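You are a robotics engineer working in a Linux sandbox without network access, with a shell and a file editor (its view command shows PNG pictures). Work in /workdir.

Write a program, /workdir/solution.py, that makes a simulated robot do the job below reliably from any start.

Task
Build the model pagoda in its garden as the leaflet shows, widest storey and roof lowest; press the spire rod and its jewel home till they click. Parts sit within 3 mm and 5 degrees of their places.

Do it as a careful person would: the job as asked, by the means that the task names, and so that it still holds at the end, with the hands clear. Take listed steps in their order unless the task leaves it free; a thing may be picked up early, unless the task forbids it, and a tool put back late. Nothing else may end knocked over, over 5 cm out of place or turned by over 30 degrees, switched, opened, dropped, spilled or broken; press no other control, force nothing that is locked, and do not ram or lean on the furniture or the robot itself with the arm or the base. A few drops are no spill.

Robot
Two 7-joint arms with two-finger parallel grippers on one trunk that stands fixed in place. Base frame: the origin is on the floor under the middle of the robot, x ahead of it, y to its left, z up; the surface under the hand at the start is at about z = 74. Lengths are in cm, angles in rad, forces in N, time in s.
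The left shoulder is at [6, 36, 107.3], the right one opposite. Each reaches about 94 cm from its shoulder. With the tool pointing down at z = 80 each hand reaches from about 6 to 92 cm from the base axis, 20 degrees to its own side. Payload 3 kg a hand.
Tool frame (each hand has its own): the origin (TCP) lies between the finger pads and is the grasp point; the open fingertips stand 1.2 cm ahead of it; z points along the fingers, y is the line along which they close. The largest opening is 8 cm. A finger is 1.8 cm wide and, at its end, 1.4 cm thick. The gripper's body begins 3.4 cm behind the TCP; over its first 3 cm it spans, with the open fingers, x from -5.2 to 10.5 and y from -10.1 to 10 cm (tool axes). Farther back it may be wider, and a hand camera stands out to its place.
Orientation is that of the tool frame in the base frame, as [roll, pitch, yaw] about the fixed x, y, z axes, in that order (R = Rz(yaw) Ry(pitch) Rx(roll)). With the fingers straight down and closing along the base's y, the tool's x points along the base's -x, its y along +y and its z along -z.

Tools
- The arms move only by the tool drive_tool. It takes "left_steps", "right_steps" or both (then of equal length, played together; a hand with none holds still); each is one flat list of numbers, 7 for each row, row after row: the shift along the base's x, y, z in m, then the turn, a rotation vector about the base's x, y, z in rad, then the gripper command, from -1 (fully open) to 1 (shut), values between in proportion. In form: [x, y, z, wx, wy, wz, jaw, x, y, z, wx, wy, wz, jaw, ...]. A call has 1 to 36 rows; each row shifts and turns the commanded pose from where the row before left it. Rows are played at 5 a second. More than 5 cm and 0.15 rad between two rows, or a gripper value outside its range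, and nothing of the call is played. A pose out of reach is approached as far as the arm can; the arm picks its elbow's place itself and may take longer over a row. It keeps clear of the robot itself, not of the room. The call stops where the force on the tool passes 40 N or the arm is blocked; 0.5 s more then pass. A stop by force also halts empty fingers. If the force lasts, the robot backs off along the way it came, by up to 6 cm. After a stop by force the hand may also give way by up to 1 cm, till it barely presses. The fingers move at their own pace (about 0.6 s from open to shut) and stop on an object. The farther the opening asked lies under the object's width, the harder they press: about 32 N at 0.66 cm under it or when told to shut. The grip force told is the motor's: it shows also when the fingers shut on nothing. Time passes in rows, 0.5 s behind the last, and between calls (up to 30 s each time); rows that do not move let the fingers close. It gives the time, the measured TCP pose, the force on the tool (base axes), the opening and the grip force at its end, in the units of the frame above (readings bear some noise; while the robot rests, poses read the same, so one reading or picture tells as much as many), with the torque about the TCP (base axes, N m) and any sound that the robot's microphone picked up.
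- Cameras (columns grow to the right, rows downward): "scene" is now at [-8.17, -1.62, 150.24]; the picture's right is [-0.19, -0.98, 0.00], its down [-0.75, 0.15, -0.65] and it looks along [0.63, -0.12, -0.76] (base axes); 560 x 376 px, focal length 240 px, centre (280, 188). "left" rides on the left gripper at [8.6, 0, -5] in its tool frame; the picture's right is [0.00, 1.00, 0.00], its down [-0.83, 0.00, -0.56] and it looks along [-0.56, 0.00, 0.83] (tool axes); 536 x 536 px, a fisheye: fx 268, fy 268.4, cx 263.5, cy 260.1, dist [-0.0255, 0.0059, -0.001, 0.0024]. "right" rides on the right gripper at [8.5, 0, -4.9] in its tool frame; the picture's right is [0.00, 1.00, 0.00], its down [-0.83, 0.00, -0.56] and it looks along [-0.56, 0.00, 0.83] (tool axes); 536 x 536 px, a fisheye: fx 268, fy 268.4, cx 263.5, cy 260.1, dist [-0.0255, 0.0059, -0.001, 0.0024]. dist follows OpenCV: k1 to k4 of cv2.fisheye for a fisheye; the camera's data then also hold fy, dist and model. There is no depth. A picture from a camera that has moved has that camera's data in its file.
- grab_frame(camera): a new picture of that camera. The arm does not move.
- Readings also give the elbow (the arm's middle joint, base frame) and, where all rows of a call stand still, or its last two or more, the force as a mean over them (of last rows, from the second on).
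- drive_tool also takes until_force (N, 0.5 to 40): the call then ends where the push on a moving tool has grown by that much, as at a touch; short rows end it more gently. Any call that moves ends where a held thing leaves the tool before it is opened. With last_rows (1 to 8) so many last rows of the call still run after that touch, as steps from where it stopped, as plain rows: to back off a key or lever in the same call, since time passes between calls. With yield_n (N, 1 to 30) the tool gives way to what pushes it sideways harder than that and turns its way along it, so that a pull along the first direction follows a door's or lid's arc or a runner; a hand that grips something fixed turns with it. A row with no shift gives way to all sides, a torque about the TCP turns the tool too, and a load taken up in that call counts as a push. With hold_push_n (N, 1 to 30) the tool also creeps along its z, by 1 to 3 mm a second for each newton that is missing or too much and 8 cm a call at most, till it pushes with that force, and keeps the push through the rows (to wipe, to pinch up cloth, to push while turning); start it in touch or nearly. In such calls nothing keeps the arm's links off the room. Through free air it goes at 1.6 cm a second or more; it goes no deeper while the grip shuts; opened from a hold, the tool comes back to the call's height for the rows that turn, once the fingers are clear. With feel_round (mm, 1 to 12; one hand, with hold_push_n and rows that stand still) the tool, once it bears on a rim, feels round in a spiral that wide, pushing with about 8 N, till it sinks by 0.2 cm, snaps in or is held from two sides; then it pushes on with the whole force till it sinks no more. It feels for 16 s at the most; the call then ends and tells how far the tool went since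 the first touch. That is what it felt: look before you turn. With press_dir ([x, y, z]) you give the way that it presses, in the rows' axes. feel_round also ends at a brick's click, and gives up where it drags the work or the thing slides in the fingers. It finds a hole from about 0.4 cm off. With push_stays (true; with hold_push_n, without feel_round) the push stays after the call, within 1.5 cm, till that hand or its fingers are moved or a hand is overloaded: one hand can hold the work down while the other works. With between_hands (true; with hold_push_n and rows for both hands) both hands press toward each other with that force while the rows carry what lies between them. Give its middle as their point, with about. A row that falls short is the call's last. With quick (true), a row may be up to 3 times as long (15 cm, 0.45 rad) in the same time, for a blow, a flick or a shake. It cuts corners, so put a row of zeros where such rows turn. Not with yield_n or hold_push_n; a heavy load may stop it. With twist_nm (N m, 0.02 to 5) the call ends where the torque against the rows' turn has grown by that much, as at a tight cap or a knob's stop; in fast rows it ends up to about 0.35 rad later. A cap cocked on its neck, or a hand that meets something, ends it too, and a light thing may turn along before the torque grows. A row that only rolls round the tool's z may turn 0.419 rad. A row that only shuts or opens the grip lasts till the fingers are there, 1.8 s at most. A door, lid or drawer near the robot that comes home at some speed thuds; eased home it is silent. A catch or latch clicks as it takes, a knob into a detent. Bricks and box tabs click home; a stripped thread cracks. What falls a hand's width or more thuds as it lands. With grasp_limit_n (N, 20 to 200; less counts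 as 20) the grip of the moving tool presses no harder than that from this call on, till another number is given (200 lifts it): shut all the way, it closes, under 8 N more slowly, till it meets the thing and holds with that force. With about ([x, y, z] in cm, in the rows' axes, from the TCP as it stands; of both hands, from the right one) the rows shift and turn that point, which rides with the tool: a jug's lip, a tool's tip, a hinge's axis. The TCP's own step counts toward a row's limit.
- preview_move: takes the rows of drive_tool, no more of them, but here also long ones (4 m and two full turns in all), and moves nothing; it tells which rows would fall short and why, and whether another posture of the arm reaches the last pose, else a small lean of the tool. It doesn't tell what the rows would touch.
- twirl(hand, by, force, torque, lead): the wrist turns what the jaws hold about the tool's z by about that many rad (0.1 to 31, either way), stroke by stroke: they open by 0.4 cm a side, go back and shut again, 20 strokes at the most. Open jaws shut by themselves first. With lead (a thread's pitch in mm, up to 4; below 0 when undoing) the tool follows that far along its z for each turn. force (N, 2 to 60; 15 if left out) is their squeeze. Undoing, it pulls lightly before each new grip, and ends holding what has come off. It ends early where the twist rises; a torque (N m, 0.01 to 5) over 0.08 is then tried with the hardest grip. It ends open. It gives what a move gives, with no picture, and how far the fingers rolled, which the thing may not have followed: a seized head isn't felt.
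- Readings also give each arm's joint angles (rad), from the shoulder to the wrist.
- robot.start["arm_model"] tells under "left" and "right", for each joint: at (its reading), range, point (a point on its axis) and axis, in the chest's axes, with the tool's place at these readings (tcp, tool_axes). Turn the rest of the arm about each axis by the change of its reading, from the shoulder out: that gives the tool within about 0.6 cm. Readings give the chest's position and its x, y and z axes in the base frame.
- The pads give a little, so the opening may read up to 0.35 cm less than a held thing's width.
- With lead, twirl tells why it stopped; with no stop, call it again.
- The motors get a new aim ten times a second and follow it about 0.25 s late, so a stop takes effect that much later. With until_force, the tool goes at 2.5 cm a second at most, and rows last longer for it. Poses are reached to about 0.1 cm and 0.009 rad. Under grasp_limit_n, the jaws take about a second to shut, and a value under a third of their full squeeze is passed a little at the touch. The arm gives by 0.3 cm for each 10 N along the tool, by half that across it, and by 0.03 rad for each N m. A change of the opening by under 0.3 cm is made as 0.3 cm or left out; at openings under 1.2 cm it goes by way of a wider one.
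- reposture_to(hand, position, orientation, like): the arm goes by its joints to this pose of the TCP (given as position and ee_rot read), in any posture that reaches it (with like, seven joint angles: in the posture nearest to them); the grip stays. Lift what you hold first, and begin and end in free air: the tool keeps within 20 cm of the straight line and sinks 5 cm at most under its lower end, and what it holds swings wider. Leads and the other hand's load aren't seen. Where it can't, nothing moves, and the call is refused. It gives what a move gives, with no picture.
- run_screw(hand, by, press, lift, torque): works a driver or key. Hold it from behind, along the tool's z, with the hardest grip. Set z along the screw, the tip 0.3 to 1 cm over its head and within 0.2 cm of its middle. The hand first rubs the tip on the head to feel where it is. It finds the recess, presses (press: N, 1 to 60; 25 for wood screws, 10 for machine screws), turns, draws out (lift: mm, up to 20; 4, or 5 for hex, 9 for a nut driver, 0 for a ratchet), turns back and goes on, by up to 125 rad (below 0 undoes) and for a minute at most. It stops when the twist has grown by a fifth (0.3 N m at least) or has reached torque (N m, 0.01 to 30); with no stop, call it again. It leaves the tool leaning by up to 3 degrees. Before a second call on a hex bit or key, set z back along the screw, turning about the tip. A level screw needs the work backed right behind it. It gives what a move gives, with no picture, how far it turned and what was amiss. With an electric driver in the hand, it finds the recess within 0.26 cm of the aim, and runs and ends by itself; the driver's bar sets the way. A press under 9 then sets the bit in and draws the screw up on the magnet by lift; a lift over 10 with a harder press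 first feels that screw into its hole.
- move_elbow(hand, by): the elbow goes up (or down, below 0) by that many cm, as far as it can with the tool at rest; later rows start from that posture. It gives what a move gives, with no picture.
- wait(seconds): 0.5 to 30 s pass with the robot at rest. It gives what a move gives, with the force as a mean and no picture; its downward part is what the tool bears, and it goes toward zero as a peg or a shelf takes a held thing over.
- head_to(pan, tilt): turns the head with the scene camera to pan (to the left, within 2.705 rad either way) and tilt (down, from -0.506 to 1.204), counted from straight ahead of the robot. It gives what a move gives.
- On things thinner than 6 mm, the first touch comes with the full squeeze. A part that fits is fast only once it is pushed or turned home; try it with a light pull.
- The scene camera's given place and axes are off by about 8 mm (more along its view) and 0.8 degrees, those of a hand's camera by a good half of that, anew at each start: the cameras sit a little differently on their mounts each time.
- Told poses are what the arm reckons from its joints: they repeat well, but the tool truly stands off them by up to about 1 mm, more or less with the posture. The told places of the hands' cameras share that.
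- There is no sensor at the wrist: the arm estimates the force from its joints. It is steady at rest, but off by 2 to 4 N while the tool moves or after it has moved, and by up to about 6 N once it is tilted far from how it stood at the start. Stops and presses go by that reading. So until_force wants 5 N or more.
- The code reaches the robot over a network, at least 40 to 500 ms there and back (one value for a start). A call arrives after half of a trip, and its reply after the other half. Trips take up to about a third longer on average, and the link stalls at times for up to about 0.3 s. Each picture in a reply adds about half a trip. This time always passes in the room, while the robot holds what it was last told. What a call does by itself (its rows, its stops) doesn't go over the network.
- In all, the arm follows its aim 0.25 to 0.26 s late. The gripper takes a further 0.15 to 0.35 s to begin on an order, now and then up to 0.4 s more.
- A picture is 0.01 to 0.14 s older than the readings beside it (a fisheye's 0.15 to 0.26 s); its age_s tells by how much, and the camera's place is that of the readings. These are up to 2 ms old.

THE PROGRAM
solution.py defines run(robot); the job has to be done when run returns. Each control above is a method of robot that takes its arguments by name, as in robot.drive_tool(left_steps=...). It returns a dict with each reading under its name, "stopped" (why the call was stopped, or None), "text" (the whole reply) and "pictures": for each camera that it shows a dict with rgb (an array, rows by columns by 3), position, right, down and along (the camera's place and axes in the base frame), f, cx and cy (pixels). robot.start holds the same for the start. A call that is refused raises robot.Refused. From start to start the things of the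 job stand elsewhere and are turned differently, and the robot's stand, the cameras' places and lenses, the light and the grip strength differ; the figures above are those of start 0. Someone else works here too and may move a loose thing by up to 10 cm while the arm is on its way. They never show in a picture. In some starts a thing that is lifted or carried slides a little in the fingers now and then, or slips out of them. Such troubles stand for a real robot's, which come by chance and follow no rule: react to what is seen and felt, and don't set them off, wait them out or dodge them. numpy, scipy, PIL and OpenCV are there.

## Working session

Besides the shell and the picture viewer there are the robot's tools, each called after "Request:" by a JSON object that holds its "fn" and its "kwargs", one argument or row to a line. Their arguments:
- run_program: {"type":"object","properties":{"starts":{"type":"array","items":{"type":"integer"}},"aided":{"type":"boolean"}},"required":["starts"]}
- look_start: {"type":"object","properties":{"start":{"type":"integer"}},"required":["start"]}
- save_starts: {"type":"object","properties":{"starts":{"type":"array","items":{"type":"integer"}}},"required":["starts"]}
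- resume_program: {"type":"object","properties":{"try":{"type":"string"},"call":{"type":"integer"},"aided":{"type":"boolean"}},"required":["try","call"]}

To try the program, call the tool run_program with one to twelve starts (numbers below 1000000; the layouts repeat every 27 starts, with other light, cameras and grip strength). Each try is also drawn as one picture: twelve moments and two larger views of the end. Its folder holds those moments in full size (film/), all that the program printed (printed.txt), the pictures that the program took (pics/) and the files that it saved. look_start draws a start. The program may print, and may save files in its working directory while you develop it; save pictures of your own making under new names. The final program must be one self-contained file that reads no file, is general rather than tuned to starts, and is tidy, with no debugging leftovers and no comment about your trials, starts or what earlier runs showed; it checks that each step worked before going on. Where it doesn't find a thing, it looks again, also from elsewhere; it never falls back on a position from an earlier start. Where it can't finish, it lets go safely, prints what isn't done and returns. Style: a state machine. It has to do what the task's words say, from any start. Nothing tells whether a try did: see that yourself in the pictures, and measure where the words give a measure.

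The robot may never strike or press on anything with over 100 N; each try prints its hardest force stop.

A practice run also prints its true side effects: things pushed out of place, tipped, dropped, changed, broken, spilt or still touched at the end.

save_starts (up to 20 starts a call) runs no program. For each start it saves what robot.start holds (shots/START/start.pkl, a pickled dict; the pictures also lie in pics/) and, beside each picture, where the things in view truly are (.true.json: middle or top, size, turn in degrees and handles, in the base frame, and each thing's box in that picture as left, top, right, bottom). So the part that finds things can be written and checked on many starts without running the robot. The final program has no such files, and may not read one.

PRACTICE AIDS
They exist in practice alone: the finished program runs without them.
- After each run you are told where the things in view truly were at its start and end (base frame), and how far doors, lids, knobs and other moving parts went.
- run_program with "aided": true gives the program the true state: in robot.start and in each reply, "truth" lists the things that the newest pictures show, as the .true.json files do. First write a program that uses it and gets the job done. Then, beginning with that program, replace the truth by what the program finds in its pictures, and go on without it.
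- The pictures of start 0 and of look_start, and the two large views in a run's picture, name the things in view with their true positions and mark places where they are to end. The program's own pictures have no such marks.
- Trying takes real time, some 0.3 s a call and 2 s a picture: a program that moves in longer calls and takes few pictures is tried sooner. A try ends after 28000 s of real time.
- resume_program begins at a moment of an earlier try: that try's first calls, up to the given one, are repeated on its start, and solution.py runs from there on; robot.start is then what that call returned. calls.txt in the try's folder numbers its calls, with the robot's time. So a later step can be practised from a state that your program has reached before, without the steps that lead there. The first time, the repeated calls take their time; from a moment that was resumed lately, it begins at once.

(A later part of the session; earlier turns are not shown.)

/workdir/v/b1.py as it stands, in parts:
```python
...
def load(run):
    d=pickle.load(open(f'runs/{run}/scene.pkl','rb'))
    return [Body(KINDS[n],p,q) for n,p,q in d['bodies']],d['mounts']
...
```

View /workdir/runs/045_start80/film.png

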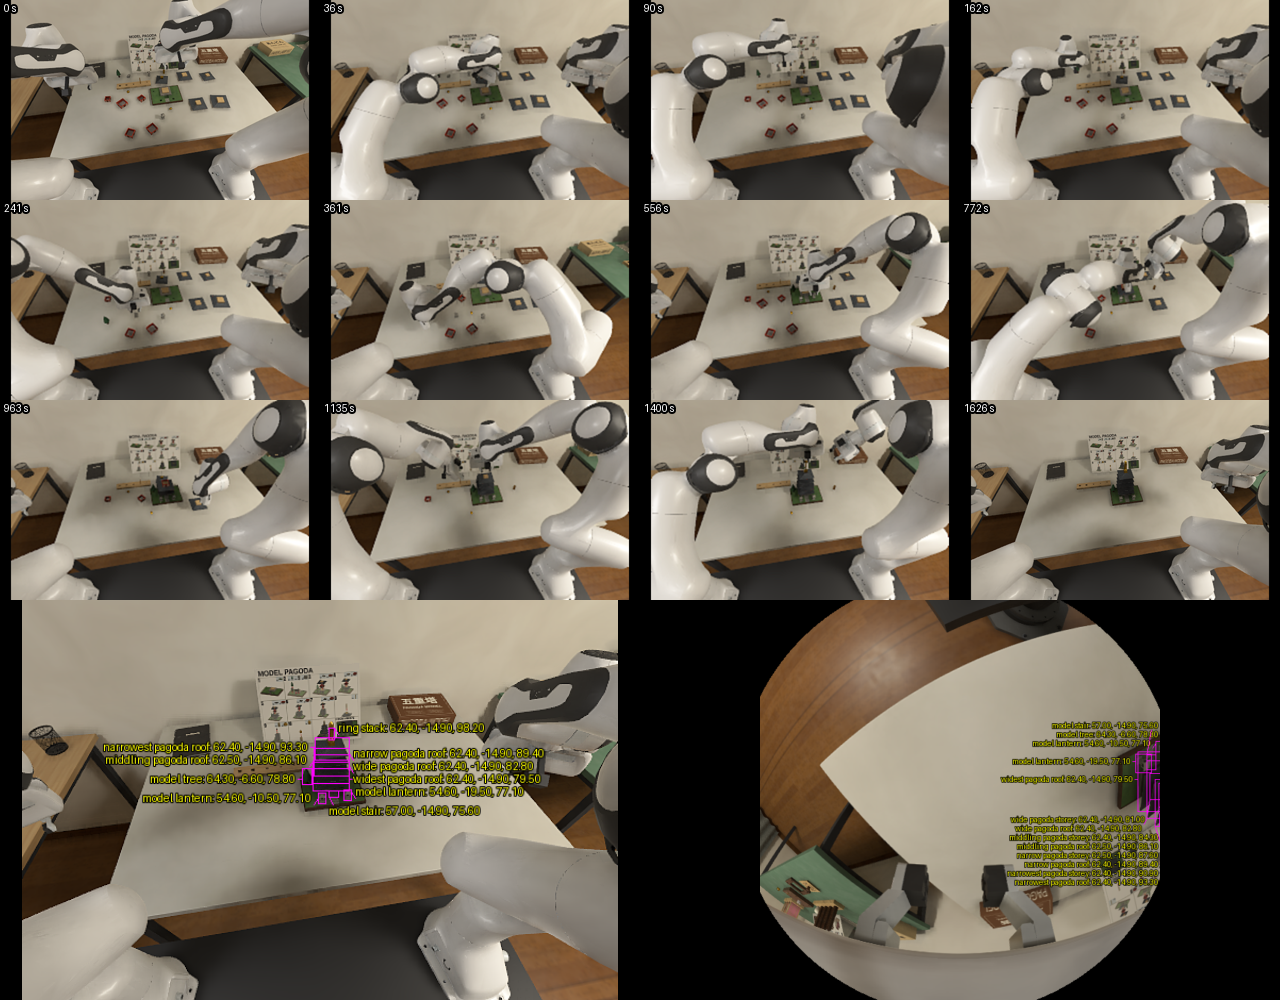

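```bash
cd /workdir && sed -n 1985,2443p sol.py
```

```text
        """Parks the other arm, if need be after this one."""
        other = self.rig.other(arm)
        return self.park(other) or not arm.load and self.park(arm) and self.park(other)

    def bring(self, pose):
        """Takes the loaded hand to a pose; tells whether it got there."""
        arm = self.arm
        arrived = arm.holding and self.make_way(arm) and self.rig.travel(arm, pose, self.obstacles())
        if not arrived:
            self.rig.set_jaws(arm, arm.asked)
        return arrived

    def look_from(self, arm, poses, most=None):
        """Views from those of the poses that the arm can get to."""
        self.make_way(arm)
        arm.asked = OPEN
        views = (self.rig.look(arm) for pose in poses if self.reach(arm, pose))
        return list(islice(views, most))

    def look_at(self, point, distance, yaw):
        """A view of a point, along about this yaw."""
        for arm in sorted(self.rig.arms, key=lambda arm: -arm.sign * (point[1] - self.scene.middle[1])):
            poses = [vantage(point, yaw + turn * DEGREE, 58 * DEGREE, distance * far, 0)
                     for far in (1, 1.3) for turn in (0, 50, -50, 110, -110, 180)]
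            if views := self.look_from(arm, poses, 1):
                return views
        return []

    def examine(self, kind, spot, yaw):
        """Looks from three sides at a spot where a missing thing may be."""
        views = [view for turn in (0, 1.2, -1.2) for view in self.look_at(spot, 21, yaw + turn)]
        self.scene.update(views)
        self.scene.discover_stray(kind, spot, views)

    def look_both(self):
        return [self.rig.look(self.arm), self.rig.look(self.rig.other(self.arm))]

    def look_round(self, yaws):
        """Views of the slot along about these yaws."""
        middle = placed(self.slot.pose, self.slot.kind.shape.middle)
        return [view for yaw in yaws for view in self.look_at(middle, 20, yaw)]

    def rise(self, height):
        self.rig.drive(self.arm, straight(self.arm.aim, lifted(height) @ self.arm.pose, 1))

    def let_go(self):
        """Opens the fingers and draws the hand up."""
        arm = self.arm
        if arm.load:
            arm.load.held, arm.load = False, None
        self.rig.set_jaws(arm, self.transfer.width + SPARE_OPENING)
        self.rise(HOVER)

    def has_room(self, tool):
        spheres = self.scene.spheres([self.transfer.body])
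        return crowding(self.arm, tool, self.arm.joints, self.transfer.width, spheres, -0.15) < np.inf

    def peck(self):
        """How far beside its measured place this go tries the load."""
        if self.slot.kind is TREE:
            return yawed(TREE_PECKS[self.pecks] * DEGREE)
        step = 0.1 if self.slot.kind is STAIR or not self.slot.kind.fold else 0.14
        return frame(step * np.array([*PECKS[self.pecks], 0]))

    def over_slot(self, height, offset=np.eye(4)):
        """The tool pose that holds the load this high over its seat."""
        seat, load = self.slot.pose, self.arm.load
        twist = wrapped(yaw_of(inverse(seat) @ self.scene.garden.pose), QUARTER)
        seat = seat @ yawed(np.clip(twist, -0.004, 0.004))
        return alike(load.kind, seat, load.pose) @ lifted(height) @ offset @ inverse(self.arm.grip)

    def at_origin(self):
        """The tool pose that holds the load where and as it lay."""
        tool = self.origin @ self.transfer.hold
        return turned_about(tool[:3, 3], turn_onto((tool @ self.arm.grip)[:3, 2], self.origin[:3, 2])) @ tool

    def gap(self):
        """How far the load still is over its seat."""
        return (inverse(self.slot.pose) @ self.arm.load.pose)[2, 3]

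    def push(self, height, force, stride=0.15):
        """Lowers the load along its slot's axis to this height over its seat, or till it meets this force."""
        goal = frame(self.slot.pose[:3, 2] * (height - self.gap())) @ self.arm.pose
        return self.rig.creep(self.arm, goal, stride, force)

    def seated(self, views, least_quality):
        """Measures the part that was let go; tells whether it is home."""
        slot, body = self.slot, self.transfer.body
        miss = measure_seating(body, slot, self.scene, views)[:3, 3]
        if slot.snaps:
            return self.rig.clicked
        return body.quality > least_quality and length(miss[:2]) < 0.3 and miss[2] < slot.drop + 0.3

    def retry(self, failed_tool=None):
        if failed_tool is not None:
            self.arm.shunned.append(failed_tool)
        self.slot.tries += 1
        return self.choose

    # ---- states: getting to know the table

    def find_garden(self):
        for arm in self.rig.arms:
            for pose in [arm.pose] + [pointing((50, y * arm.sign, TABLE + 28)) for y in (0, 25, 50)]:
                for view in self.look_from(arm, [pose]):
                    if garden := spot_garden(view):
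                        self.scene = Scene(garden)
                        return self.calibrate
        return self.finish

    def calibrate(self):
        """Looks at the garden from all sides to learn how each camera sits on its hand."""
        garden = self.scene.garden
        for arm in self.rig.arms[::-1]:
            centre = garden.middle + (0, 2 * arm.sign, 0)
            views = self.look_from(arm, [vantage(centre, -arm.sign * yaw * DEGREE, rise * DEGREE, 22, tilt * DEGREE)
                                         for yaw, rise, tilt in CALIBRATION_VIEWS])
            sightings = [(view, seen) for view in views if (seen := spot_garden(view))]
            if len(sightings) > 1:
                calibrate(arm, garden, sightings)
            self.views += views
        self.slots = leaflet_steps(garden)
        return self.survey

    def survey(self):
        for arm in self.rig.arms:
            y = self.scene.middle[1] + arm.sign * np.array([13, 13, 39, 39])
            self.views += self.look_from(arm, [pointing((*spot, TABLE + 20)) for spot in zip((45, 73, 73, 45), y)])
        self.scene.bodies += filter(None, [spot_leaflet(self.views, self.scene.garden)])
        self.scene.discover(self.views)
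        self.views = []
        return self.choose

    def search(self):
        """Looks again for what is missing: closely at doubtful things, then all over the table from a new side."""
        scene, yaw = self.scene, self.searches * 2.0
        self.searches += 1
        for body in scene.doubtful():
            if body in scene.doubtful():
                views = self.look_at(body.middle, 19, yaw) + self.look_at(body.middle, 19, yaw + 1.2)
                scene.forget(body)
                scene.discover(views, 30)
        last_seen = (self.transfer.body if self.transfer else scene.garden).middle * (1, 1, 0) + (0, 0, TABLE)
        spots = [np.array([x, scene.middle[1] + y, TABLE]) for x in (40, 60, 80) for y in (-44, -22, 0, 22, 44)]
        views, examined = [], []
        for spot in [last_seen] + sorted(spots, key=lambda spot: length(spot - last_seen)):
            if not scene.missing():
                break
            views = views[-2:] + self.look_at(spot, 25, yaw)
            scene.review(views[-1:])
            scene.discover(views, 35)
            for kind in scene.missing():
                for clue in scene.clues_to(kind, views[-1:])[:2]:
                    if kind in scene.missing() and all(length(clue.spot - other) > 4 for other in examined):
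                        examined.append(clue.spot)
                        self.examine(kind, clue.spot, yaw)
        self.slot.tries += 2 * (self.slot.kind in scene.missing())
        return self.choose

    # ---- states: taking a part

    def choose(self):
        """Plans the next transfer."""
        slots = [slot for slot in self.slots if not slot.body]
        if not slots:
            return self.inspect
        if slots[0].tries >= MOST_TRIES:
            return self.finish
        self.slot, missing = slots[0], self.scene.missing()
        loose = [body for body in self.scene.all_of(self.slot.kind) if not body.built]
        if not loose or missing and not self.searches:
            return self.search
        planner = Planner(self.rig.arms, self.scene.bodies)
        transfer = not slots[-1].foreseen and planner.foresee(slots) or planner.plan(self.slot)
        if not transfer:
            self.scene.forget(loose[0])
            self.slot.tries += 2
            return self.search
        self.transfer = transfer
        return self.approach

    def approach(self):
        """Goes over the part and looks whether it still lies as planned."""
        arm, body, hold = self.arm, self.transfer.body, self.transfer.hold
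        planned = body.pose @ hold
        self.make_way(arm)
        arm.asked = min(self.transfer.width + SPARE_OPENING, OPEN)
        if not self.reach(arm, lifted(HOVER) @ planned):
            return self.retry(planned)
        self.scene.update([self.rig.look(arm)])
        tool = body.pose @ hold
        moved = length(tool[:3, 3] - planned[:3, 3]) > 0.8 or length(turn_between(tool, planned)) > 0.2
        return self.grasp if body in self.scene.bodies and not moved and self.has_room(tool) else self.retry()

    def grasp(self):
        """Comes down on the part and shuts the fingers."""
        arm, transfer = self.arm, self.transfer
        body, tool = transfer.body, transfer.body.pose @ transfer.hold
        level = body.kind.rest(body.kind.tip_of(body.pose), *body.middle[:2], 0)
        self.origin = level if self.scene.bears(body.pose) else body.pose
        self.scene.handled.add(body.kind)
        self.rig.clicked = False
        self.rig.drive(arm, straight(arm.aim, lifted(HOVER) @ tool, 1))
        if self.rig.creep(arm, tool):
            self.rig.set_jaws(arm, 0, grasp_limit_n=20 if body.kind is TREE else 200)
            if (transfer.width - 0.4 if transfer.slot else 0.3) < arm.opening < transfer.width + 0.25:
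                return self.lift
        arm.shunned.append(tool)
        return self.recover

    def lift(self):
        """Raises the part; the tree's peg shows best now, against the table."""
        arm, body = self.arm, self.transfer.body
        arm.take(body, self.transfer.hold)
        self.pecks = self.looks = 0
        if body.kind is TREE:
            # Fingers that go on closing would squeeze the cone out, should it slide.
            self.rig.set_jaws(arm, max(arm.opening - 0.35, 0))
        self.rise(HOVER)
        if body.kind is TREE and arm.holding and self.transfer.slot:
            measure_load(arm, [self.rig.look(arm)], self.scene.bodies)
        return self.hand_over if body.upturned else self.carry

    def hand_over(self):
        """Offers an upside-down load to the other hand, which takes it by its top and so has it upright."""
        rig, giver, taker = self.rig, self.arm, self.rig.other(self.arm)
        body, width, back = giver.load, giver.load.kind.widths[0], lifted(-2 * HOVER)
        offer, hold = meeting(giver, taker)
        taker.asked = width + SPARE_OPENING
        if not (hold is not None and self.bring(offer)
                and rig.travel(taker, body.pose @ hold @ back, np.vstack([self.obstacles(), body.spheres()]))
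                and measure_load(giver, self.look_both()[::-1], self.scene.bodies)):
            return self.carry
        rig.drive(taker, straight(taker.aim, body.pose @ hold @ lifted(-2.5), 1))
        if rig.creep(taker, body.pose @ hold):
            rig.set_jaws(taker, 0, grasp_limit_n=200)
        if abs(taker.opening - width) < 0.4:
            giver.load = None
            taker.take(body, hold)
            self.origin = body.kind.rest(UPRIGHT, *MEETING_PLACE[:2], 0)
            self.transfer = replace(self.transfer, arm=taker, hold=hold, width=width)
        empty = rig.other(self.arm)
        rig.set_jaws(empty, max(empty.opening, width) + SPARE_OPENING)
        rig.drive(empty, straight(empty.aim, empty.pose @ back, 1))
        return self.put_aside if empty is giver else self.carry

    def recover(self):
        """The hand has missed or lost its part: looks for it afresh, at its slot first if that is near."""
        self.let_go()
        if self.transfer.body.kind is self.slot.kind and length((self.slot.pose - self.arm.pose)[:2, 3]) < 7:
            return self.locate
        self.scene.forget(self.transfer.body)
        self.scene.update([self.rig.look(self.arm)])
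        return self.retry()

    def carry(self):
        arm, slot = self.arm, self.transfer.slot
        goal = self.transfer.target @ inverse(arm.grip)
        height = slot.depth - slot.drop + FAR if slot else FAR
        nearer = frame((*12 * unit(arm.points[0, :2] - arm.pose[:2, 3]), 6)) @ arm.pose
        arrived = self.bring(lifted(height) @ goal) or self.bring(nearer) and self.bring(lifted(height) @ goal)
        if not arm.holding:
            return self.recover
        if not arrived:
            arm.shunned.append(goal)
            return self.take_back
        return self.watch if slot else self.set_down

    def take_back(self):
        """Brings a load that can't be placed back to where it came from, unless that is on the model."""
        self.slot.tries += 1
        arrived = not self.scene.bears(self.origin) and self.bring(lifted(2) @ self.at_origin())
        return self.set_down if arrived else self.put_aside

    def put_aside(self):
        """Brings the load over any free spot that the arm can get to."""
        arm = self.arm
        for tool in Planner(self.rig.arms, self.scene.bodies).berths(arm, self.at_origin(), self.transfer.width):
            if not arm.holding or self.bring(lifted(2) @ tool):
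                break
        return self.set_down if arm.holding else self.recover

    def set_down(self):
        """Lowers the load till it touches, and looks how it has come to rest."""
        arm = self.arm
        lowest = placed(arm.load.pose, arm.load.shape.corners)[:, 2].min()
        fingers = box_gap(arm.pose[None], finger_boxes(self.transfer.width + SPARE_OPENING), np.zeros((0, 4)))[0]
        self.rig.creep(arm, lifted(max(TABLE - 0.15 - lowest, 0.05 - fingers)) @ arm.pose, 0.25, 6)
        self.let_go()
        self.slot.tries += 0.25
        self.scene.update([self.rig.look(arm)])
        return self.choose

    # ---- states: fitting it

    def watch(self):
        """Brings the other hand's camera beside the slot."""
        arm, slot = self.arm, self.slot
        observer = self.rig.other(arm)
        hand = np.vstack([arm.spheres(), arm.load.spheres()])
        stroke = [hand + (0, 0, height - FAR, 0) for height in (slot.drop - slot.depth, FAR, HOVER)]
        observer.asked = OPEN
        for pose in islice(lookouts(observer, arm, slot, self.scene.bodies, np.vstack([self.obstacles(), *stroke])), 40):
            if self.rig.travel(observer, pose, np.vstack([self.obstacles(), arm.load.spheres()])):
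                break
        return self.align

    def align(self):
        """Measures the load against its slot, and steers it till it hangs just over the mouth."""
        arm, slot, scene = self.arm, self.slot, self.scene
        views, expected = self.look_both(), slot.pose
        self.looks += 1
        if not arm.holding:
            return self.recover
        if not scene.locate_model(views) or not measure_load(arm, views, scene.bodies) or self.looks > 6:
            return self.take_back
        if length(slot.pose[:3, 3] - expected[:3, 3]) > 1:
            self.transfer.target = alike(slot.kind, slot.target, arm.load.pose)
            return self.carry
        measure_joint(arm, scene, views)
        if not self.has_room(self.over_slot(slot.drop)):
            return self.take_back
        goal = self.over_slot(slot.poise)
        miss = inverse(goal @ arm.grip) @ arm.load.pose
        if length(miss[:3, 3]) < 0.25 and length(turn_between(goal, arm.pose)) < 3 * DEGREE:
            return self.tip_in if slot.kind is STAIR else self.insert
        self.rig.steer(arm, goal)
        return self.align

    def insert(self):
        """Pushes the load home; after each stop it goes on from where the chamfers have led it."""
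        slot = self.slot
        self.rig.steer(self.arm, self.over_slot(slot.depth + 0.2, self.peck()))
        for force in 8, 12, 16:
            before = self.gap()
            if self.push(slot.drop - 0.15, force) or not slot.drop + 0.25 < self.gap() < before - 0.04:
                break
        if self.gap() > slot.depth - 0.35 and not self.rig.clicked:
            return self.back_off
        return self.press if slot.snaps else self.release

    def tip_in(self):
        """Leads a part without chamfers in by one corner, and stands it up against the socket's walls."""
        arm, depth = self.arm, self.slot.depth
        seat = self.over_slot(0, self.peck()) @ arm.grip

        def tool(x, y, z, tip):
            tipped = turned_about((-1.1, 1.49, 0.2), tip * np.array([-8, -12, 0]) * DEGREE)
            return seat @ frame((x, y, depth + z)) @ tipped @ inverse(arm.grip)

        self.rig.steer(arm, tool(0.25, -0.25, 0.3, 1))
        way = (0.25, -0.25, -0.2, 1), (-0.1, 0.07, -0.2, 1), (-0.15, 0.07, -0.2, 0), (-0.13, 0.04, -depth - 0.15, 0)
        for waypoint in way:
            if not self.rig.creep(arm, tool(*waypoint), 0.15, 10):
                break
        if 0.25 < self.gap() < depth - 0.1:
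            self.push(-0.15, 16)
        return self.release if self.gap() < depth - 0.35 else self.back_off

    def back_off(self):
        """Lifts the load off the rim for another go."""
        self.rise(self.slot.poise - min(self.gap(), self.slot.depth))
        self.pecks, self.looks = self.pecks + 1, 0
        return self.align if self.pecks < len(PECKS) else self.take_back

    def press(self):
        """Presses harder and harder till the part clicks, then follows it right home."""
        for force in 14, 20, 26, 32:
            if not self.rig.clicked:
                self.push(-1.2, force, 0.1)
        self.push(-0.6, 12, 0.1)
        return self.release

    def release(self):
        """Takes up the play in the pagoda's joints so that the load stands on its axis, and lets go."""
        arm, slot = self.arm, self.slot
        aside = (slot.place - arm.load.pose)[:2, 3] * (slot.base.base is not None)
        self.rig.steer(arm, frame((*aside.clip(-0.35, 0.35), 0)) @ arm.pose)
        self.let_go()
        return self.press_top if slot.snaps and not self.rig.clicked else self.verify

    def press_top(self):
        """Presses a part that the grip could not bring home with a fingertip on its top."""
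        arm, slot = self.arm, self.slot
        top = placed(slot.pose, (0, 0, slot.kind.shape.high[2]))
        self.rig.set_jaws(arm, 0)
        self.make_way(arm)
        for yaw in 0, 0.8, -0.8, 1.6, -1.6:
            tool = pointing(top, yaw) @ frame((0, 0.65, -1.2))
            if self.rig.travel(arm, lifted(2) @ tool, np.vstack([self.obstacles(), self.transfer.body.spheres()])):
                for force in 14, 22, 30:
                    if not self.rig.clicked:
                        self.rig.creep(arm, lifted(-1.2) @ tool, 0.1, force)
                self.rise(HOVER)
                break
        self.rig.set_jaws(arm, OPEN)
        return self.verify

    def verify(self):
        """Looks whether the part sits in its slot."""
        done = self.seated(self.look_both(), 0.4)
        self.park(self.rig.other(self.arm))
        return self.tick_off if done or self.seated(self.look_round((0.7, -0.7)), 0.4) else self.locate

    def locate(self):
        """Finds how a part lies that has dropped or stuck at its slot, if it is there."""
        scene, body, kind = self.scene, self.transfer.body, self.slot.kind
        scene.forget(body)
        views = self.look_round((0, 0.9, -0.9))
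        if kind.fold:
            scene.register(views)
            body.pose = spot_askew(self.slot, views, scene.bodies).pose
        if self.seated(views, CONVINCING):
            scene.bodies.append(body)
            return self.tick_off
        if body.quality < CONVINCING:
            scene.update(views)
            scene.discover_stray(kind, body.middle, views)
            if kind is STAIR and kind in scene.missing():
                # Its colour gives no clue to it between the platform and the path.
                stray = spot_stray(kind, body.middle, views, scene.bodies)
                body = stray if stray.quality > body.quality + 0.1 else body
        scene.bodies += [body] * bool(kind in scene.missing() and body.quality > PLAUSIBLE)
        return self.retry()

    def tick_off(self):
        """Counts the part as built."""
        slot, body = self.slot, self.transfer.body
        body.pose, body.built, slot.body = alike(body.kind, slot.pose, body.pose), True, body
        return self.choose

    def inspect(self):
        """Looks whether the tree and the lanterns have kept their places while the pagoda went up."""
        scene, (tree, stair, *lanterns) = self.scene, self.slots[:4]
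        views = [view for slot, yaw in [(tree, -0.7), (tree, -1.8), (stair, -0.6), (stair, 0.6)]
                 for view in self.look_at(slot.body.middle, 21, yaw)]
        scene.register(views)
        for slot in tree, *lanterns:
            if knocked := knocked_out(slot, views, scene.bodies):
                scene.forget(slot.body)
                scene.bodies += [knocked] * bool(knocked.quality > CONVINCING)
                slot.body, slot.tries = None, slot.tries + 2
        return self.finish if all(slot.body for slot in self.slots) else self.choose

    def finish(self):
        """Takes the hands away and tells what isn't done."""
        for arm in self.rig.arms * 2:
            self.park(arm)
        undone = [slot.kind.name for slot in self.slots if not slot.body] if self.slots else ["garden not found"]
        if undone:
            print("Not done:", ", ".join(undone))
        return None


def run(robot):
    job = Job(robot)
    state = job.find_garden
    while state:
        state = state()
```

```bash
cd /workdir && cat devrun.py; cat replay.py; cat brief2.py; cat runs/045_start80/pics/000_left.json | head -c 1200
```

```text
"""dev only: runs the state machine with logs, checkpoints and sheets"""
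import pickle,time,os,sys,io,traceback,json
import sol,dbg
from sol import *
from rec import Recorder
KINDS={k.name:k for k in PARTS+[GARDEN,RACK,LEAFLET]}
class P(pickle.Pickler):
    def persistent_id(s,o):
        if isinstance(o,Kind) and o.name in KINDS: return ('kind',o.name)
        if isinstance(o,Lens): return ('lens',o.side)
        if type(o).__name__ in('Recorder','Player','Traced'): return ('robot',0)
        if isinstance(o,View): return ('view',0)
def load_job(path,robot):
    lenses=pickle.load(open(os.path.dirname(path)+'/lenses.pkl','rb'))
    class U(pickle.Unpickler):
        def persistent_load(s,p):
            if p[0]=='lens':
                l=Lens({**lenses[p[1]],'rgb':np.zeros((536,536,3))}); l.side=p[1]; return l
            return KINDS[p[1]] if p[0]=='kind' else robot if p[0]=='robot' else None
    job,name,n=U(open(path,'rb')).load()
    for a in job.rig.arms: a.__dict__.setdefault('park_joints',a.solve(a.park[None])[0][0]); a.__dict__.setdefault('squeeze',30)
    job.scene.__dict__.setdefault('handled',set())
    return job,name,n,lenses
def log(*a):
    with open('trace.txt','a') as f: print(*a,file=f)
def f2(v,n=2): return ' '.join(f'{x:.{n}f}' for x in np.ravel(v))
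def off(m): return f2(m[:3,3])+' / '+f2(turn_between(np.eye(4),m)/DEGREE,1)
def main(robot,resume=None,stop=None,hook=None):
    robot=Recorder(robot)
    if resume:
        job,name,robot.n,lenses=load_job(resume,robot); state=getattr(job,name); open('resumed','w')
    else:
        job=Job(robot); state=job.find_garden
        lenses={a.side:{k:v for k,v in robot.start['pictures'][a.side].items() if k!='rgb'} for a in job.rig.arms}
        for a in job.rig.arms: a.lens.side=a.side
    pickle.dump(lenses,open('lenses.pkl','wb'))
    import devhooks; devhooks.install(job,robot,log)
    t0=time.time()
    while state:
        name=state.__name__
        if name not in('find_garden','calibrate','survey'): P(open(f'job_{robot.n}_{name}.pkl','wb')).dump((job,name,robot.n))
        log(f'[{robot.n}] t{robot.last.get("t",0):.0f} cpu{time.process_time():.0f} {name}',devhooks.describe(job,name))
        if stop and stop(job,name): break
        try: state=(hook and hook(job,name)) or state()
        except Exception:
            log(traceback.format_exc()); print('CRASH',traceback.format_exc()[-400:]); break
    print('built',sum(bool(s.body) for s in job.slots),'tries',''.join(str(min(9,int(s.tries))) for s in job.slots),f'cpu {time.process_time():.0f} real {time.time()-t0:.0f}')
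"""dev only: a job from a checkpoint, fed from the log"""
import glob,os,sys
from dbg import *
import rec,devrun
from devhooks import off,f2
LOGS={}
def at(run,n,name='*'):
    if run not in LOGS: LOGS.clear(); LOGS[run]=rec.Player(run)
    p=LOGS[run]
    job,name,n,_=devrun.load_job(glob.glob(f'/workdir/runs/{run}/job_{n}_{name}.pkl')[0],p)
    first=min(int(os.path.basename(f).split('_')[1]) for f in glob.glob(f'/workdir/runs/{run}/job_*.pkl'))
    p.base=first if p.log[1][0]!='grab_frame' or first!=65 and os.path.exists(f'/workdir/runs/{run}/resumed') else 0
    p.base=first if os.path.exists(f'/workdir/runs/{run}/resumed') else 0
    p.n=n-p.base
    return job,p
def skip_to(job,p,n):
    """feeds the readings up to call n"""
    while p.n+p.base<n:
        p.n+=1; r=p.log[p.n][2]
        if isinstance(r,dict) and 'left_position' in r: job.rig.read(r)
def checkpoints(run,name): return sorted(int(os.path.basename(f).split('_')[1]) for f in glob.glob(f'/workdir/runs/{run}/job_*_{name}.pkl'))
import sys,re,subprocess
t=subprocess.run(['python3','brief.py']+sys.argv[1:],capture_output=True,text=True).stdout
t=re.sub(r'( TF)+',' TF',t); t=re.sub(r' az\S+ r\S+ d\S+ t\S+','',t); t=re.sub(r" missing \[(.*?)\]",lambda m:'('+m.group(1).replace("'",'')+')',t)
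t=re.sub(r'( TF)? !stopped in row \d+ \(\w+ hand\): the held thing left the tool.{0,32}?(?= [A-Z]{3}|\n)',' LOST',t)
t=re.sub(r'(( S-?[\d.]+)+ BACK_OFF@\d+ ){3,}',lambda m:f' BACK_OFFx{m.group(0).count("BACK")}',t)
t=re.sub(r'( TF)(?= STRAY| SEARCH)','',t)
print('\n'.join(l[:520] for l in t.split('\n')))
{"position": [35.52, 29.94, 109.65], "right": [0.0021, 1.0, -0.0005], "down": [0.8273, -0.0014, 0.5619], "along": [0.5619, -0.0016, -0.8273], "f": 268.0, "cx": 263.5, "cy": 260.1, "fy": 268.4, "dist": [-0.0255, 0.0059, -0.001, 0.0024], "model": "fisheye", "age_s": 0.243}
```

```bash
cd /workdir && export PYTHONPATH=$PYTHONPATH:. && grep -n "^HOVER\|^FAR\|^SPARE" sol.py && cat > v/looks.py <<'E'
"""dev only: the looks of a try without a log, classified by where the camera was"""
import sys,glob,json,numpy as np,re
def looks(run):
    out=[]
    for f in sorted(glob.glob(f'runs/{run}/pics/*t.json'),key=lambda f:int(f.split('/')[-1].split('_')[0])):
        n,side=f.split('/')[-1][:-5].split('_'); c=json.load(open(f)); n=int(n)
        if not n: continue
        r,d,a=map(np.array,(c['right'],c['down'],c['along'])); p=np.array(c['position'])
        z=-0.56*d+0.83*a; x=-0.83*d-0.56*a
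        tcp=p-8.55*x+4.95*z
        out.append((n,side[0],tcp,z,p,a))
    return out
if __name__=='__main__':
  for run in sys.argv[1:]:
    L=looks(run); s=[]; i=0
    while i<len(L):
        n,h,t,z,p,a=L[i]
        if i+1<len(L) and L[i+1][0]==n+1 and L[i+1][1]!=h: s.append('='); i+=2; continue
        el=np.degrees(np.arcsin(-a[2]))
        if n<72: pass
        elif abs(el-58)<0.8:
            q=p+a*(74-p[2])/a[2]; s.append(f' <{n}>')
        else: s.append(f' {h}{n}({t[0]:.0f},{t[1]:.0f},{t[2]:.0f})')
        i+=1
    print(run,''.join(s),'\n')
E
python3 v/looks.py 045_start80 045_start87
```

```text
1508:SPARE_OPENING = 1.3
1509:HOVER = 4.5
1510:FAR, NEAR = 1.2, 0.35       # heights over a slot's mouth at which the load is measured
045_start80  l75(73,-2,94) l78(73,24,94) l82(45,24,94) r90(84,-18,86) r93(84,-19,86) l100(87,19,84) l115(43,25,84) l124(86,12,80) l137(46,7,80) r146(86,-18,81) r157(63,-37,81) l163(47,-16,80) l174(46,-3,80) r181(42,25,84) r188(43,25,84)== r213(65,-7,84) l215(69,10,87) r220(46,7,81)=== l259(41,-10,83)=== r294(84,-5,83)=== r330(57,17,80)=== r364(48,-51,82)=== l402(34,-2,81)=== r441(78,-34,82)= r460(79,-34,82) r463(79,-34,82)=== r495(33,12,80)=== r530(48,-35,82)=== r566(59,3,80)=== r601(75,-52,82)=== l637(63,27,80)=== r673(77,-15,83)=== l710(75,2,83)== l741(68,12,80)=== r779(63,-38,81)=== r815(46,-3,80)=== l852(65,-4,91) l855(65,-4,91) l858(52,-12,93) l861(52,-18,94) 

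045_start87  l74(73,14,94) l78(45,14,94) r85(84,-23,80) r97(50,-50,80) l105(87,7,84) l112(87,7,84)=== l143(57,-9,81)=== l180(64,-5,83)=== r218(68,8,83)=== r251(57,1,80)=== r286(46,-65,82)=== r322(45,-11,80)=== r357(67,-48,82)=== r393(34,-6,80)=== l430(39,-39,82)=== r468(51,19,81)=== r503(67,-69,82)=== r539(83,-12,80)=== r574(75,-33,83)=== r609(73,-15,83)== r641(46,-28,80)=== r673(44,-21,81)=== r706(50,-51,80)=== l744(64,-14,91) l747(65,-14,91) r752(52,-22,93) r755(52,-29,93) 
```

```bash
cd /workdir && export PYTHONPATH=$PYTHONPATH:. && python3 v/looks.py $(for s in 81 82 83 84 85 86 88 89 90 91; do echo 045_start$s; done)
```

```text
045_start81  l74(45,-2,94) l77(73,-2,94) l81(73,24,94) l84(45,24,94) r92(78,-2,90) l98(79,1,91) r105(75,-23,80) r116(53,-35,80) l125(88,20,84) l132(88,20,84)=== l167(68,31,81)=== r208(38,15,83)==== l253(47,13,83)=== r291(37,-6,80)=== r325(55,-53,81)=== l363(53,12,80)=== r401(72,-36,81)=== r431(83,-1,80)=== l470(39,-27,82)=== r506(43,23,80)=== r539(74,-51,81)=== l578(67,17,80)=== r614(79,-13,82)=== l651(74,3,83)== l682(80,19,80)==== l726(68,9,81)=== r759(53,-36,80)=== l799(64,-4,91) l802(65,-4,91) l805(52,-12,93) l808(52,-18,93) 

045_start82  l72(45,-2,94) l76(73,-2,94) l79(73,24,94) l83(45,24,94) l87(67,3,84) l94(67,3,84)=== r128(50,29,81)=== l171(81,14,83)=== l206(59,26,83)==== l250(81,0,81)=== r286(49,-61,82)=== l326(43,2,81)=== r361(80,-40,82)=== l398(84,26,80)=== r435(57,-40,82)=== r469(43,22,80)=== r505(76,-61,82)=== r540(56,12,80)=== r576(80,-18,83)=== l608(74,4,83)== l638(56,2,80)=== l673(63,19,81)=== r713(76,-31,80)=== l753(64,-4,91) l756(65,-4,91) r761(52,-12,93) r764(52,-18,93) 

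045_start83  l74(73,-8,94) l77(73,18,94) l81(45,18,94) r88(65,-5,81) r100(38,2,81) r104(72,-20,80) r116(40,-45,80) r120(59,9,84) r127(59,9,84)=== r158(38,2,81)=== l196(80,5,83)=== l230(85,13,83) l242(71,-5,94) l245(74,-1,84)=== r282(46,14,80)=== r315(48,-62,82)=== l352(39,-13,80) l361(39,-13,85) l364(39,-13,80)=== r403(57,-45,82)=== l440(71,25,80) l451(66,-1,93) l454(66,6,80)=== l486(41,-28,82)=== r525(49,-1,80)=== r560(66,-61,82)=== r595(57,1,80)=== r624(80,-33,83)=== r659(73,-2,83)== r690(59,-5,80)=== r722(61,22,81)=== r758(41,-45,80)==== l805(64,-9,91) l808(65,-9,91) l811(52,-17,93) l814(52,-23,93) 

045_start84  l75(45,14,94) r82(73,-19,80) r94(53,-48,80) r98(44,7,84) r105(44,7,84)====== r159(56,7,81)=== r194(81,-9,83)=== r229(84,-2,83)=== r260(37,-5,80)=== r293(59,-68,82)=== r329(41,-16,80)=== r364(78,-47,82)=== l402(66,22,81)== l431(40,-38,82)=== l467(86,5,81)=== r508(74,-61,82)=== r545(82,-21,80)=== r575(78,-32,83)=== r610(74,-6,83)== r639(53,-3,80)=== r671(45,-28,81) r682(47,-27,110) r685(43,-27,90) l691(49,-21,93) l694(50,-23,93) l697(53,-16,93) l701(52,-22,83)=== r739(53,-48,80)=== l778(64,-14,91) l781(65,-14,91) r786(52,-22,93) r789(52,-28,93) 

045_start85  l72(45,-2,94) l76(73,-2,94) l79(73,24,94) l83(45,24,94) r91(40,27,84) r98(40,27,84)=== l133(58,15,81)=== l171(54,7,83)=== l206(67,18,83)=== r245(39,-15,80)=== r276(52,-51,82)=== l313(66,25,80)=== r351(81,-37,82)=== l387(83,6,81)=== r423(60,-33,82)=== l461(48,-9,81)=== r496(76,-59,82)=== l534(65,1,80)=== r574(75,-14,83)=== l610(74,4,83)== l642(84,-1,80)=== r678(83,-22,81)=== r713(71,-28,80)=== l751(64,-4,91) l754(65,-4,91) l757(52,-12,93) l760(52,-18,93) 

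045_start86  l74(73,-2,94) l78(73,24,94) l81(45,24,94) r89(79,-11,83) r101(38,25,83) r105(84,-19,80) r117(60,-53,80) l125(82,20,84) l131(82,20,84)= l143(64,-6,81) r145(68,-20,86)= l162(56,15,81)=== l200(68,2,83)=== l234(87,2,83)=== r272(50,1,80)=== r305(46,-49,82)=== l342(60,2,80)== l371(62,-15,86) r373(58,-30,89) r380(61,-36,82)=== r416(41,8,80)=== l451(44,-27,82)=== l483(59,31,80)=== r520(76,-51,82)=== r555(48,-9,80)=== r591(38,25,83)= r609(38,25,83) r613(38,25,83)=== l650(75,4,83)=== l688(60,8,80)=== r726(49,22,81)=== r760(60,-53,80)=== l800(64,-4,91) l803(65,-4,91) l806(52,-12,93) l809(52,-18,93) 

045_start88  l74(45,-2,94) l77(73,-2,94) l81(73,24,94) l84(45,24,94) l88(85,7,80) l102(50,23,80) r110(60,13,84) r117(60,13,84)=== l151(72,10,81)=== r191(34,10,83)=== l226(62,23,83)=== r263(55,4,80)= r279(62,-15,80) l281(59,-3,87)= r297(54,-60,82)=== r333(80,-12,80)=== r369(77,-38,82)=== l406(72,24,80)=== r444(60,-38,82) r447(56,-44,82)=== r483(45,11,80)=== r515(76,-57,82)=== l553(66,4,80)=== r588(80,-24,83)=== l627(78,1,83)=== r668(49,2,80)=== l704(81,25,81)=== r743(50,22,80)=== l782(64,-4,91) l785(65,-4,91) r790(52,-12,93) r794(52,-18,93) 

045_start89  l72(45,8,94) l75(73,8,94) l79(73,34,94) l82(45,34,94) l86(77,3,91) l89(77,1,91) r97(66,10,80) r108(46,17,80) l116(93,18,84) l123(93,18,84)=== l155(56,32,81)=== l192(79,39,83)=== l226(59,26,83)=== r264(82,2,80)=== r300(62,-43,82)=== l337(42,3,80)=== r373(78,-25,82)=== r405(41,32,80)=== l443(44,-23,82)=== l475(57,15,80)=== r514(79,-43,82)=== l545(74,2,80) l556(58,18,80) l559(57,17,80)=== r597(76,-10,83)=== l637(74,14,83)== l666(85,17,80)=== l702(73,30,83)=== r742(45,18,80)=== l783(64,6,91) l786(65,6,91) l789(52,-2,93) l792(52,-8,93) 

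045_start90  l74(45,14,94) l79(87,13,81) l93(50,10,81) r101(85,-7,80) r114(43,-13,80) r119(86,-1,84) r126(86,-1,84)== r149(64,-17,81) l151(73,-2,87)======= r215(50,10,81)=== r255(66,-1,83)=== r286(58,2,83)=== r319(65,21,81)=== r353(60,-62,82)=== r390(62,-8,80)=== r423(68,-44,82)=== r459(40,4,80)=== r491(43,-37,82)=== r526(54,20,80)=== r560(79,-61,82)=== r595(54,-8,80)=== r628(77,-27,83)=== r660(74,-6,83)== r692(83,-14,80)=== r725(63,11,81)=== r759(43,-13,80)=== l798(64,-14,91) l801(65,-14,91) l804(52,-22,93) l807(52,-28,93) 

045_start91  l72(45,-2,94) l76(73,-2,94) l80(73,24,94) l83(45,24,94) r91(74,-9,80) r103(58,25,80) r107(81,-4,80) r119(60,15,80) r123(49,15,84) r130(49,15,84)=== l163(55,2,81)=== r204(67,7,83)=== l240(82,5,83)=== r278(44,-5,80)=== r309(57,-52,82)=== r345(38,20,80)=== r376(65,-35,82)=== l413(84,21,80)=== l449(39,-20,82)=== l484(58,25,80)=== r522(76,-59,82)=== l557(42,5,80)=== r593(76,-21,83)=== l632(74,4,83)== l662(60,15,80)=== r700(79,-11,81)=== r737(72,-46,80)=== l772(64,-4,91) l776(65,-4,91) l779(52,-11,93) l782(52,-18,93) 
```

```bash
cd /workdir && python3 - <<'E'
import cv2,numpy as np,glob
items=[(83,230),(83,242),(83,245),(83,352),(83,361),(83,364),(83,440),(83,451),(83,454),(84,671),(84,682),(84,701),(89,545),(89,556),(89,559),(88,444),(88,447),(80,441),(80,460),(86,591),(86,609)]
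T=[]
for s,n in items:
    f=glob.glob(f'runs/045_start{s}/pics/{n:03d}_*t.png')[0]; im=cv2.imread(f)[130:470,98:438]; im=cv2.resize(im,(220,220),interpolation=cv2.INTER_AREA)
    cv2.putText(im,f'{s} #{n}',(3,14),0,0.5,(0,0,255),1); T.append(im)
T+=[np.zeros_like(T[0])]*(-len(T)%6)
cv2.imwrite('v/b.png',np.vstack([np.hstack(T[i:i+6]) for i in range(0,len(T),6)]))
E
for r in "83 228 246" "83 350 365" "83 438 455" "84 669 686" "89 543 560"; do set -- $r; echo "== $1"; sed -n "$2,$3p" runs/045_start$1/calls.txt | awk '{printf "%s:%s:%s ", $1,$2,substr($4,1,4)}'; echo; done
```

```text
== 83
228:473.9:driv 229:474.9:driv 230:476.0:driv 231:478.8:driv 232:480.1:driv 233:481.9:driv 234:484.0:driv 235:484.2:grab 236:484.4:grab 237:485.9:prev 238:492.6:driv 239:493.0:prev 240:498.7:driv 241:500.0:repo 242:500.2:prev 243:505.7:driv 244:505.9:grab 245:507.3:driv 246:510.4:driv 
== 83
350:698.6:grab 351:698.8:grab 352:701.2:prev 353:707.1:driv 354:707.4:prev 355:714.9:driv 356:716.2:repo 357:716.4:prev 358:720.1:driv 359:720.2:grab 360:721.7:driv 361:724.9:driv 362:726.8:driv 363:728.9:driv 364:729.1:prev 365:733.6:driv 
== 83
438:868.0:driv 439:868.1:grab 440:869.5:driv 441:872.8:driv 442:874.7:driv 443:876.7:driv 444:877.0:prev 445:881.3:driv 446:881.8:prev 447:887.5:driv 448:887.6:grab 449:887.8:grab 450:892.0:driv 451:893.1:driv 452:894.1:driv 453:895.2:driv 454:895.4:grab 455:895.6:grab 
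== 84
669:1429.6:driv 670:1431.8:driv 671:1432.1:grab 672:1432.5:grab 673:1436.0:prev 674:1442.4:driv 675:1443.7:prev 676:1450.3:driv 677:1451.6:repo 678:1451.9:prev 679:1455.6:driv 680:1455.9:grab 681:1457.4:driv 682:1460.6:driv 683:1462.6:driv 684:1464.8:driv 685:1465.4:prev 686:1473.4:driv 
== 89
543:1066.7:prev 544:1071.5:driv 545:1071.6:prev 546:1079.4:driv 547:1080.8:driv 548:1080.9:grab 549:1082.2:driv 550:1085.5:driv 551:1087.3:driv 552:1089.3:driv 553:1090.0:prev 554:1097.8:driv 555:1100.2:driv 556:1100.6:prev 557:1107.0:driv 558:1107.1:grab 559:1107.3:grab 560:1112.7:driv 
```

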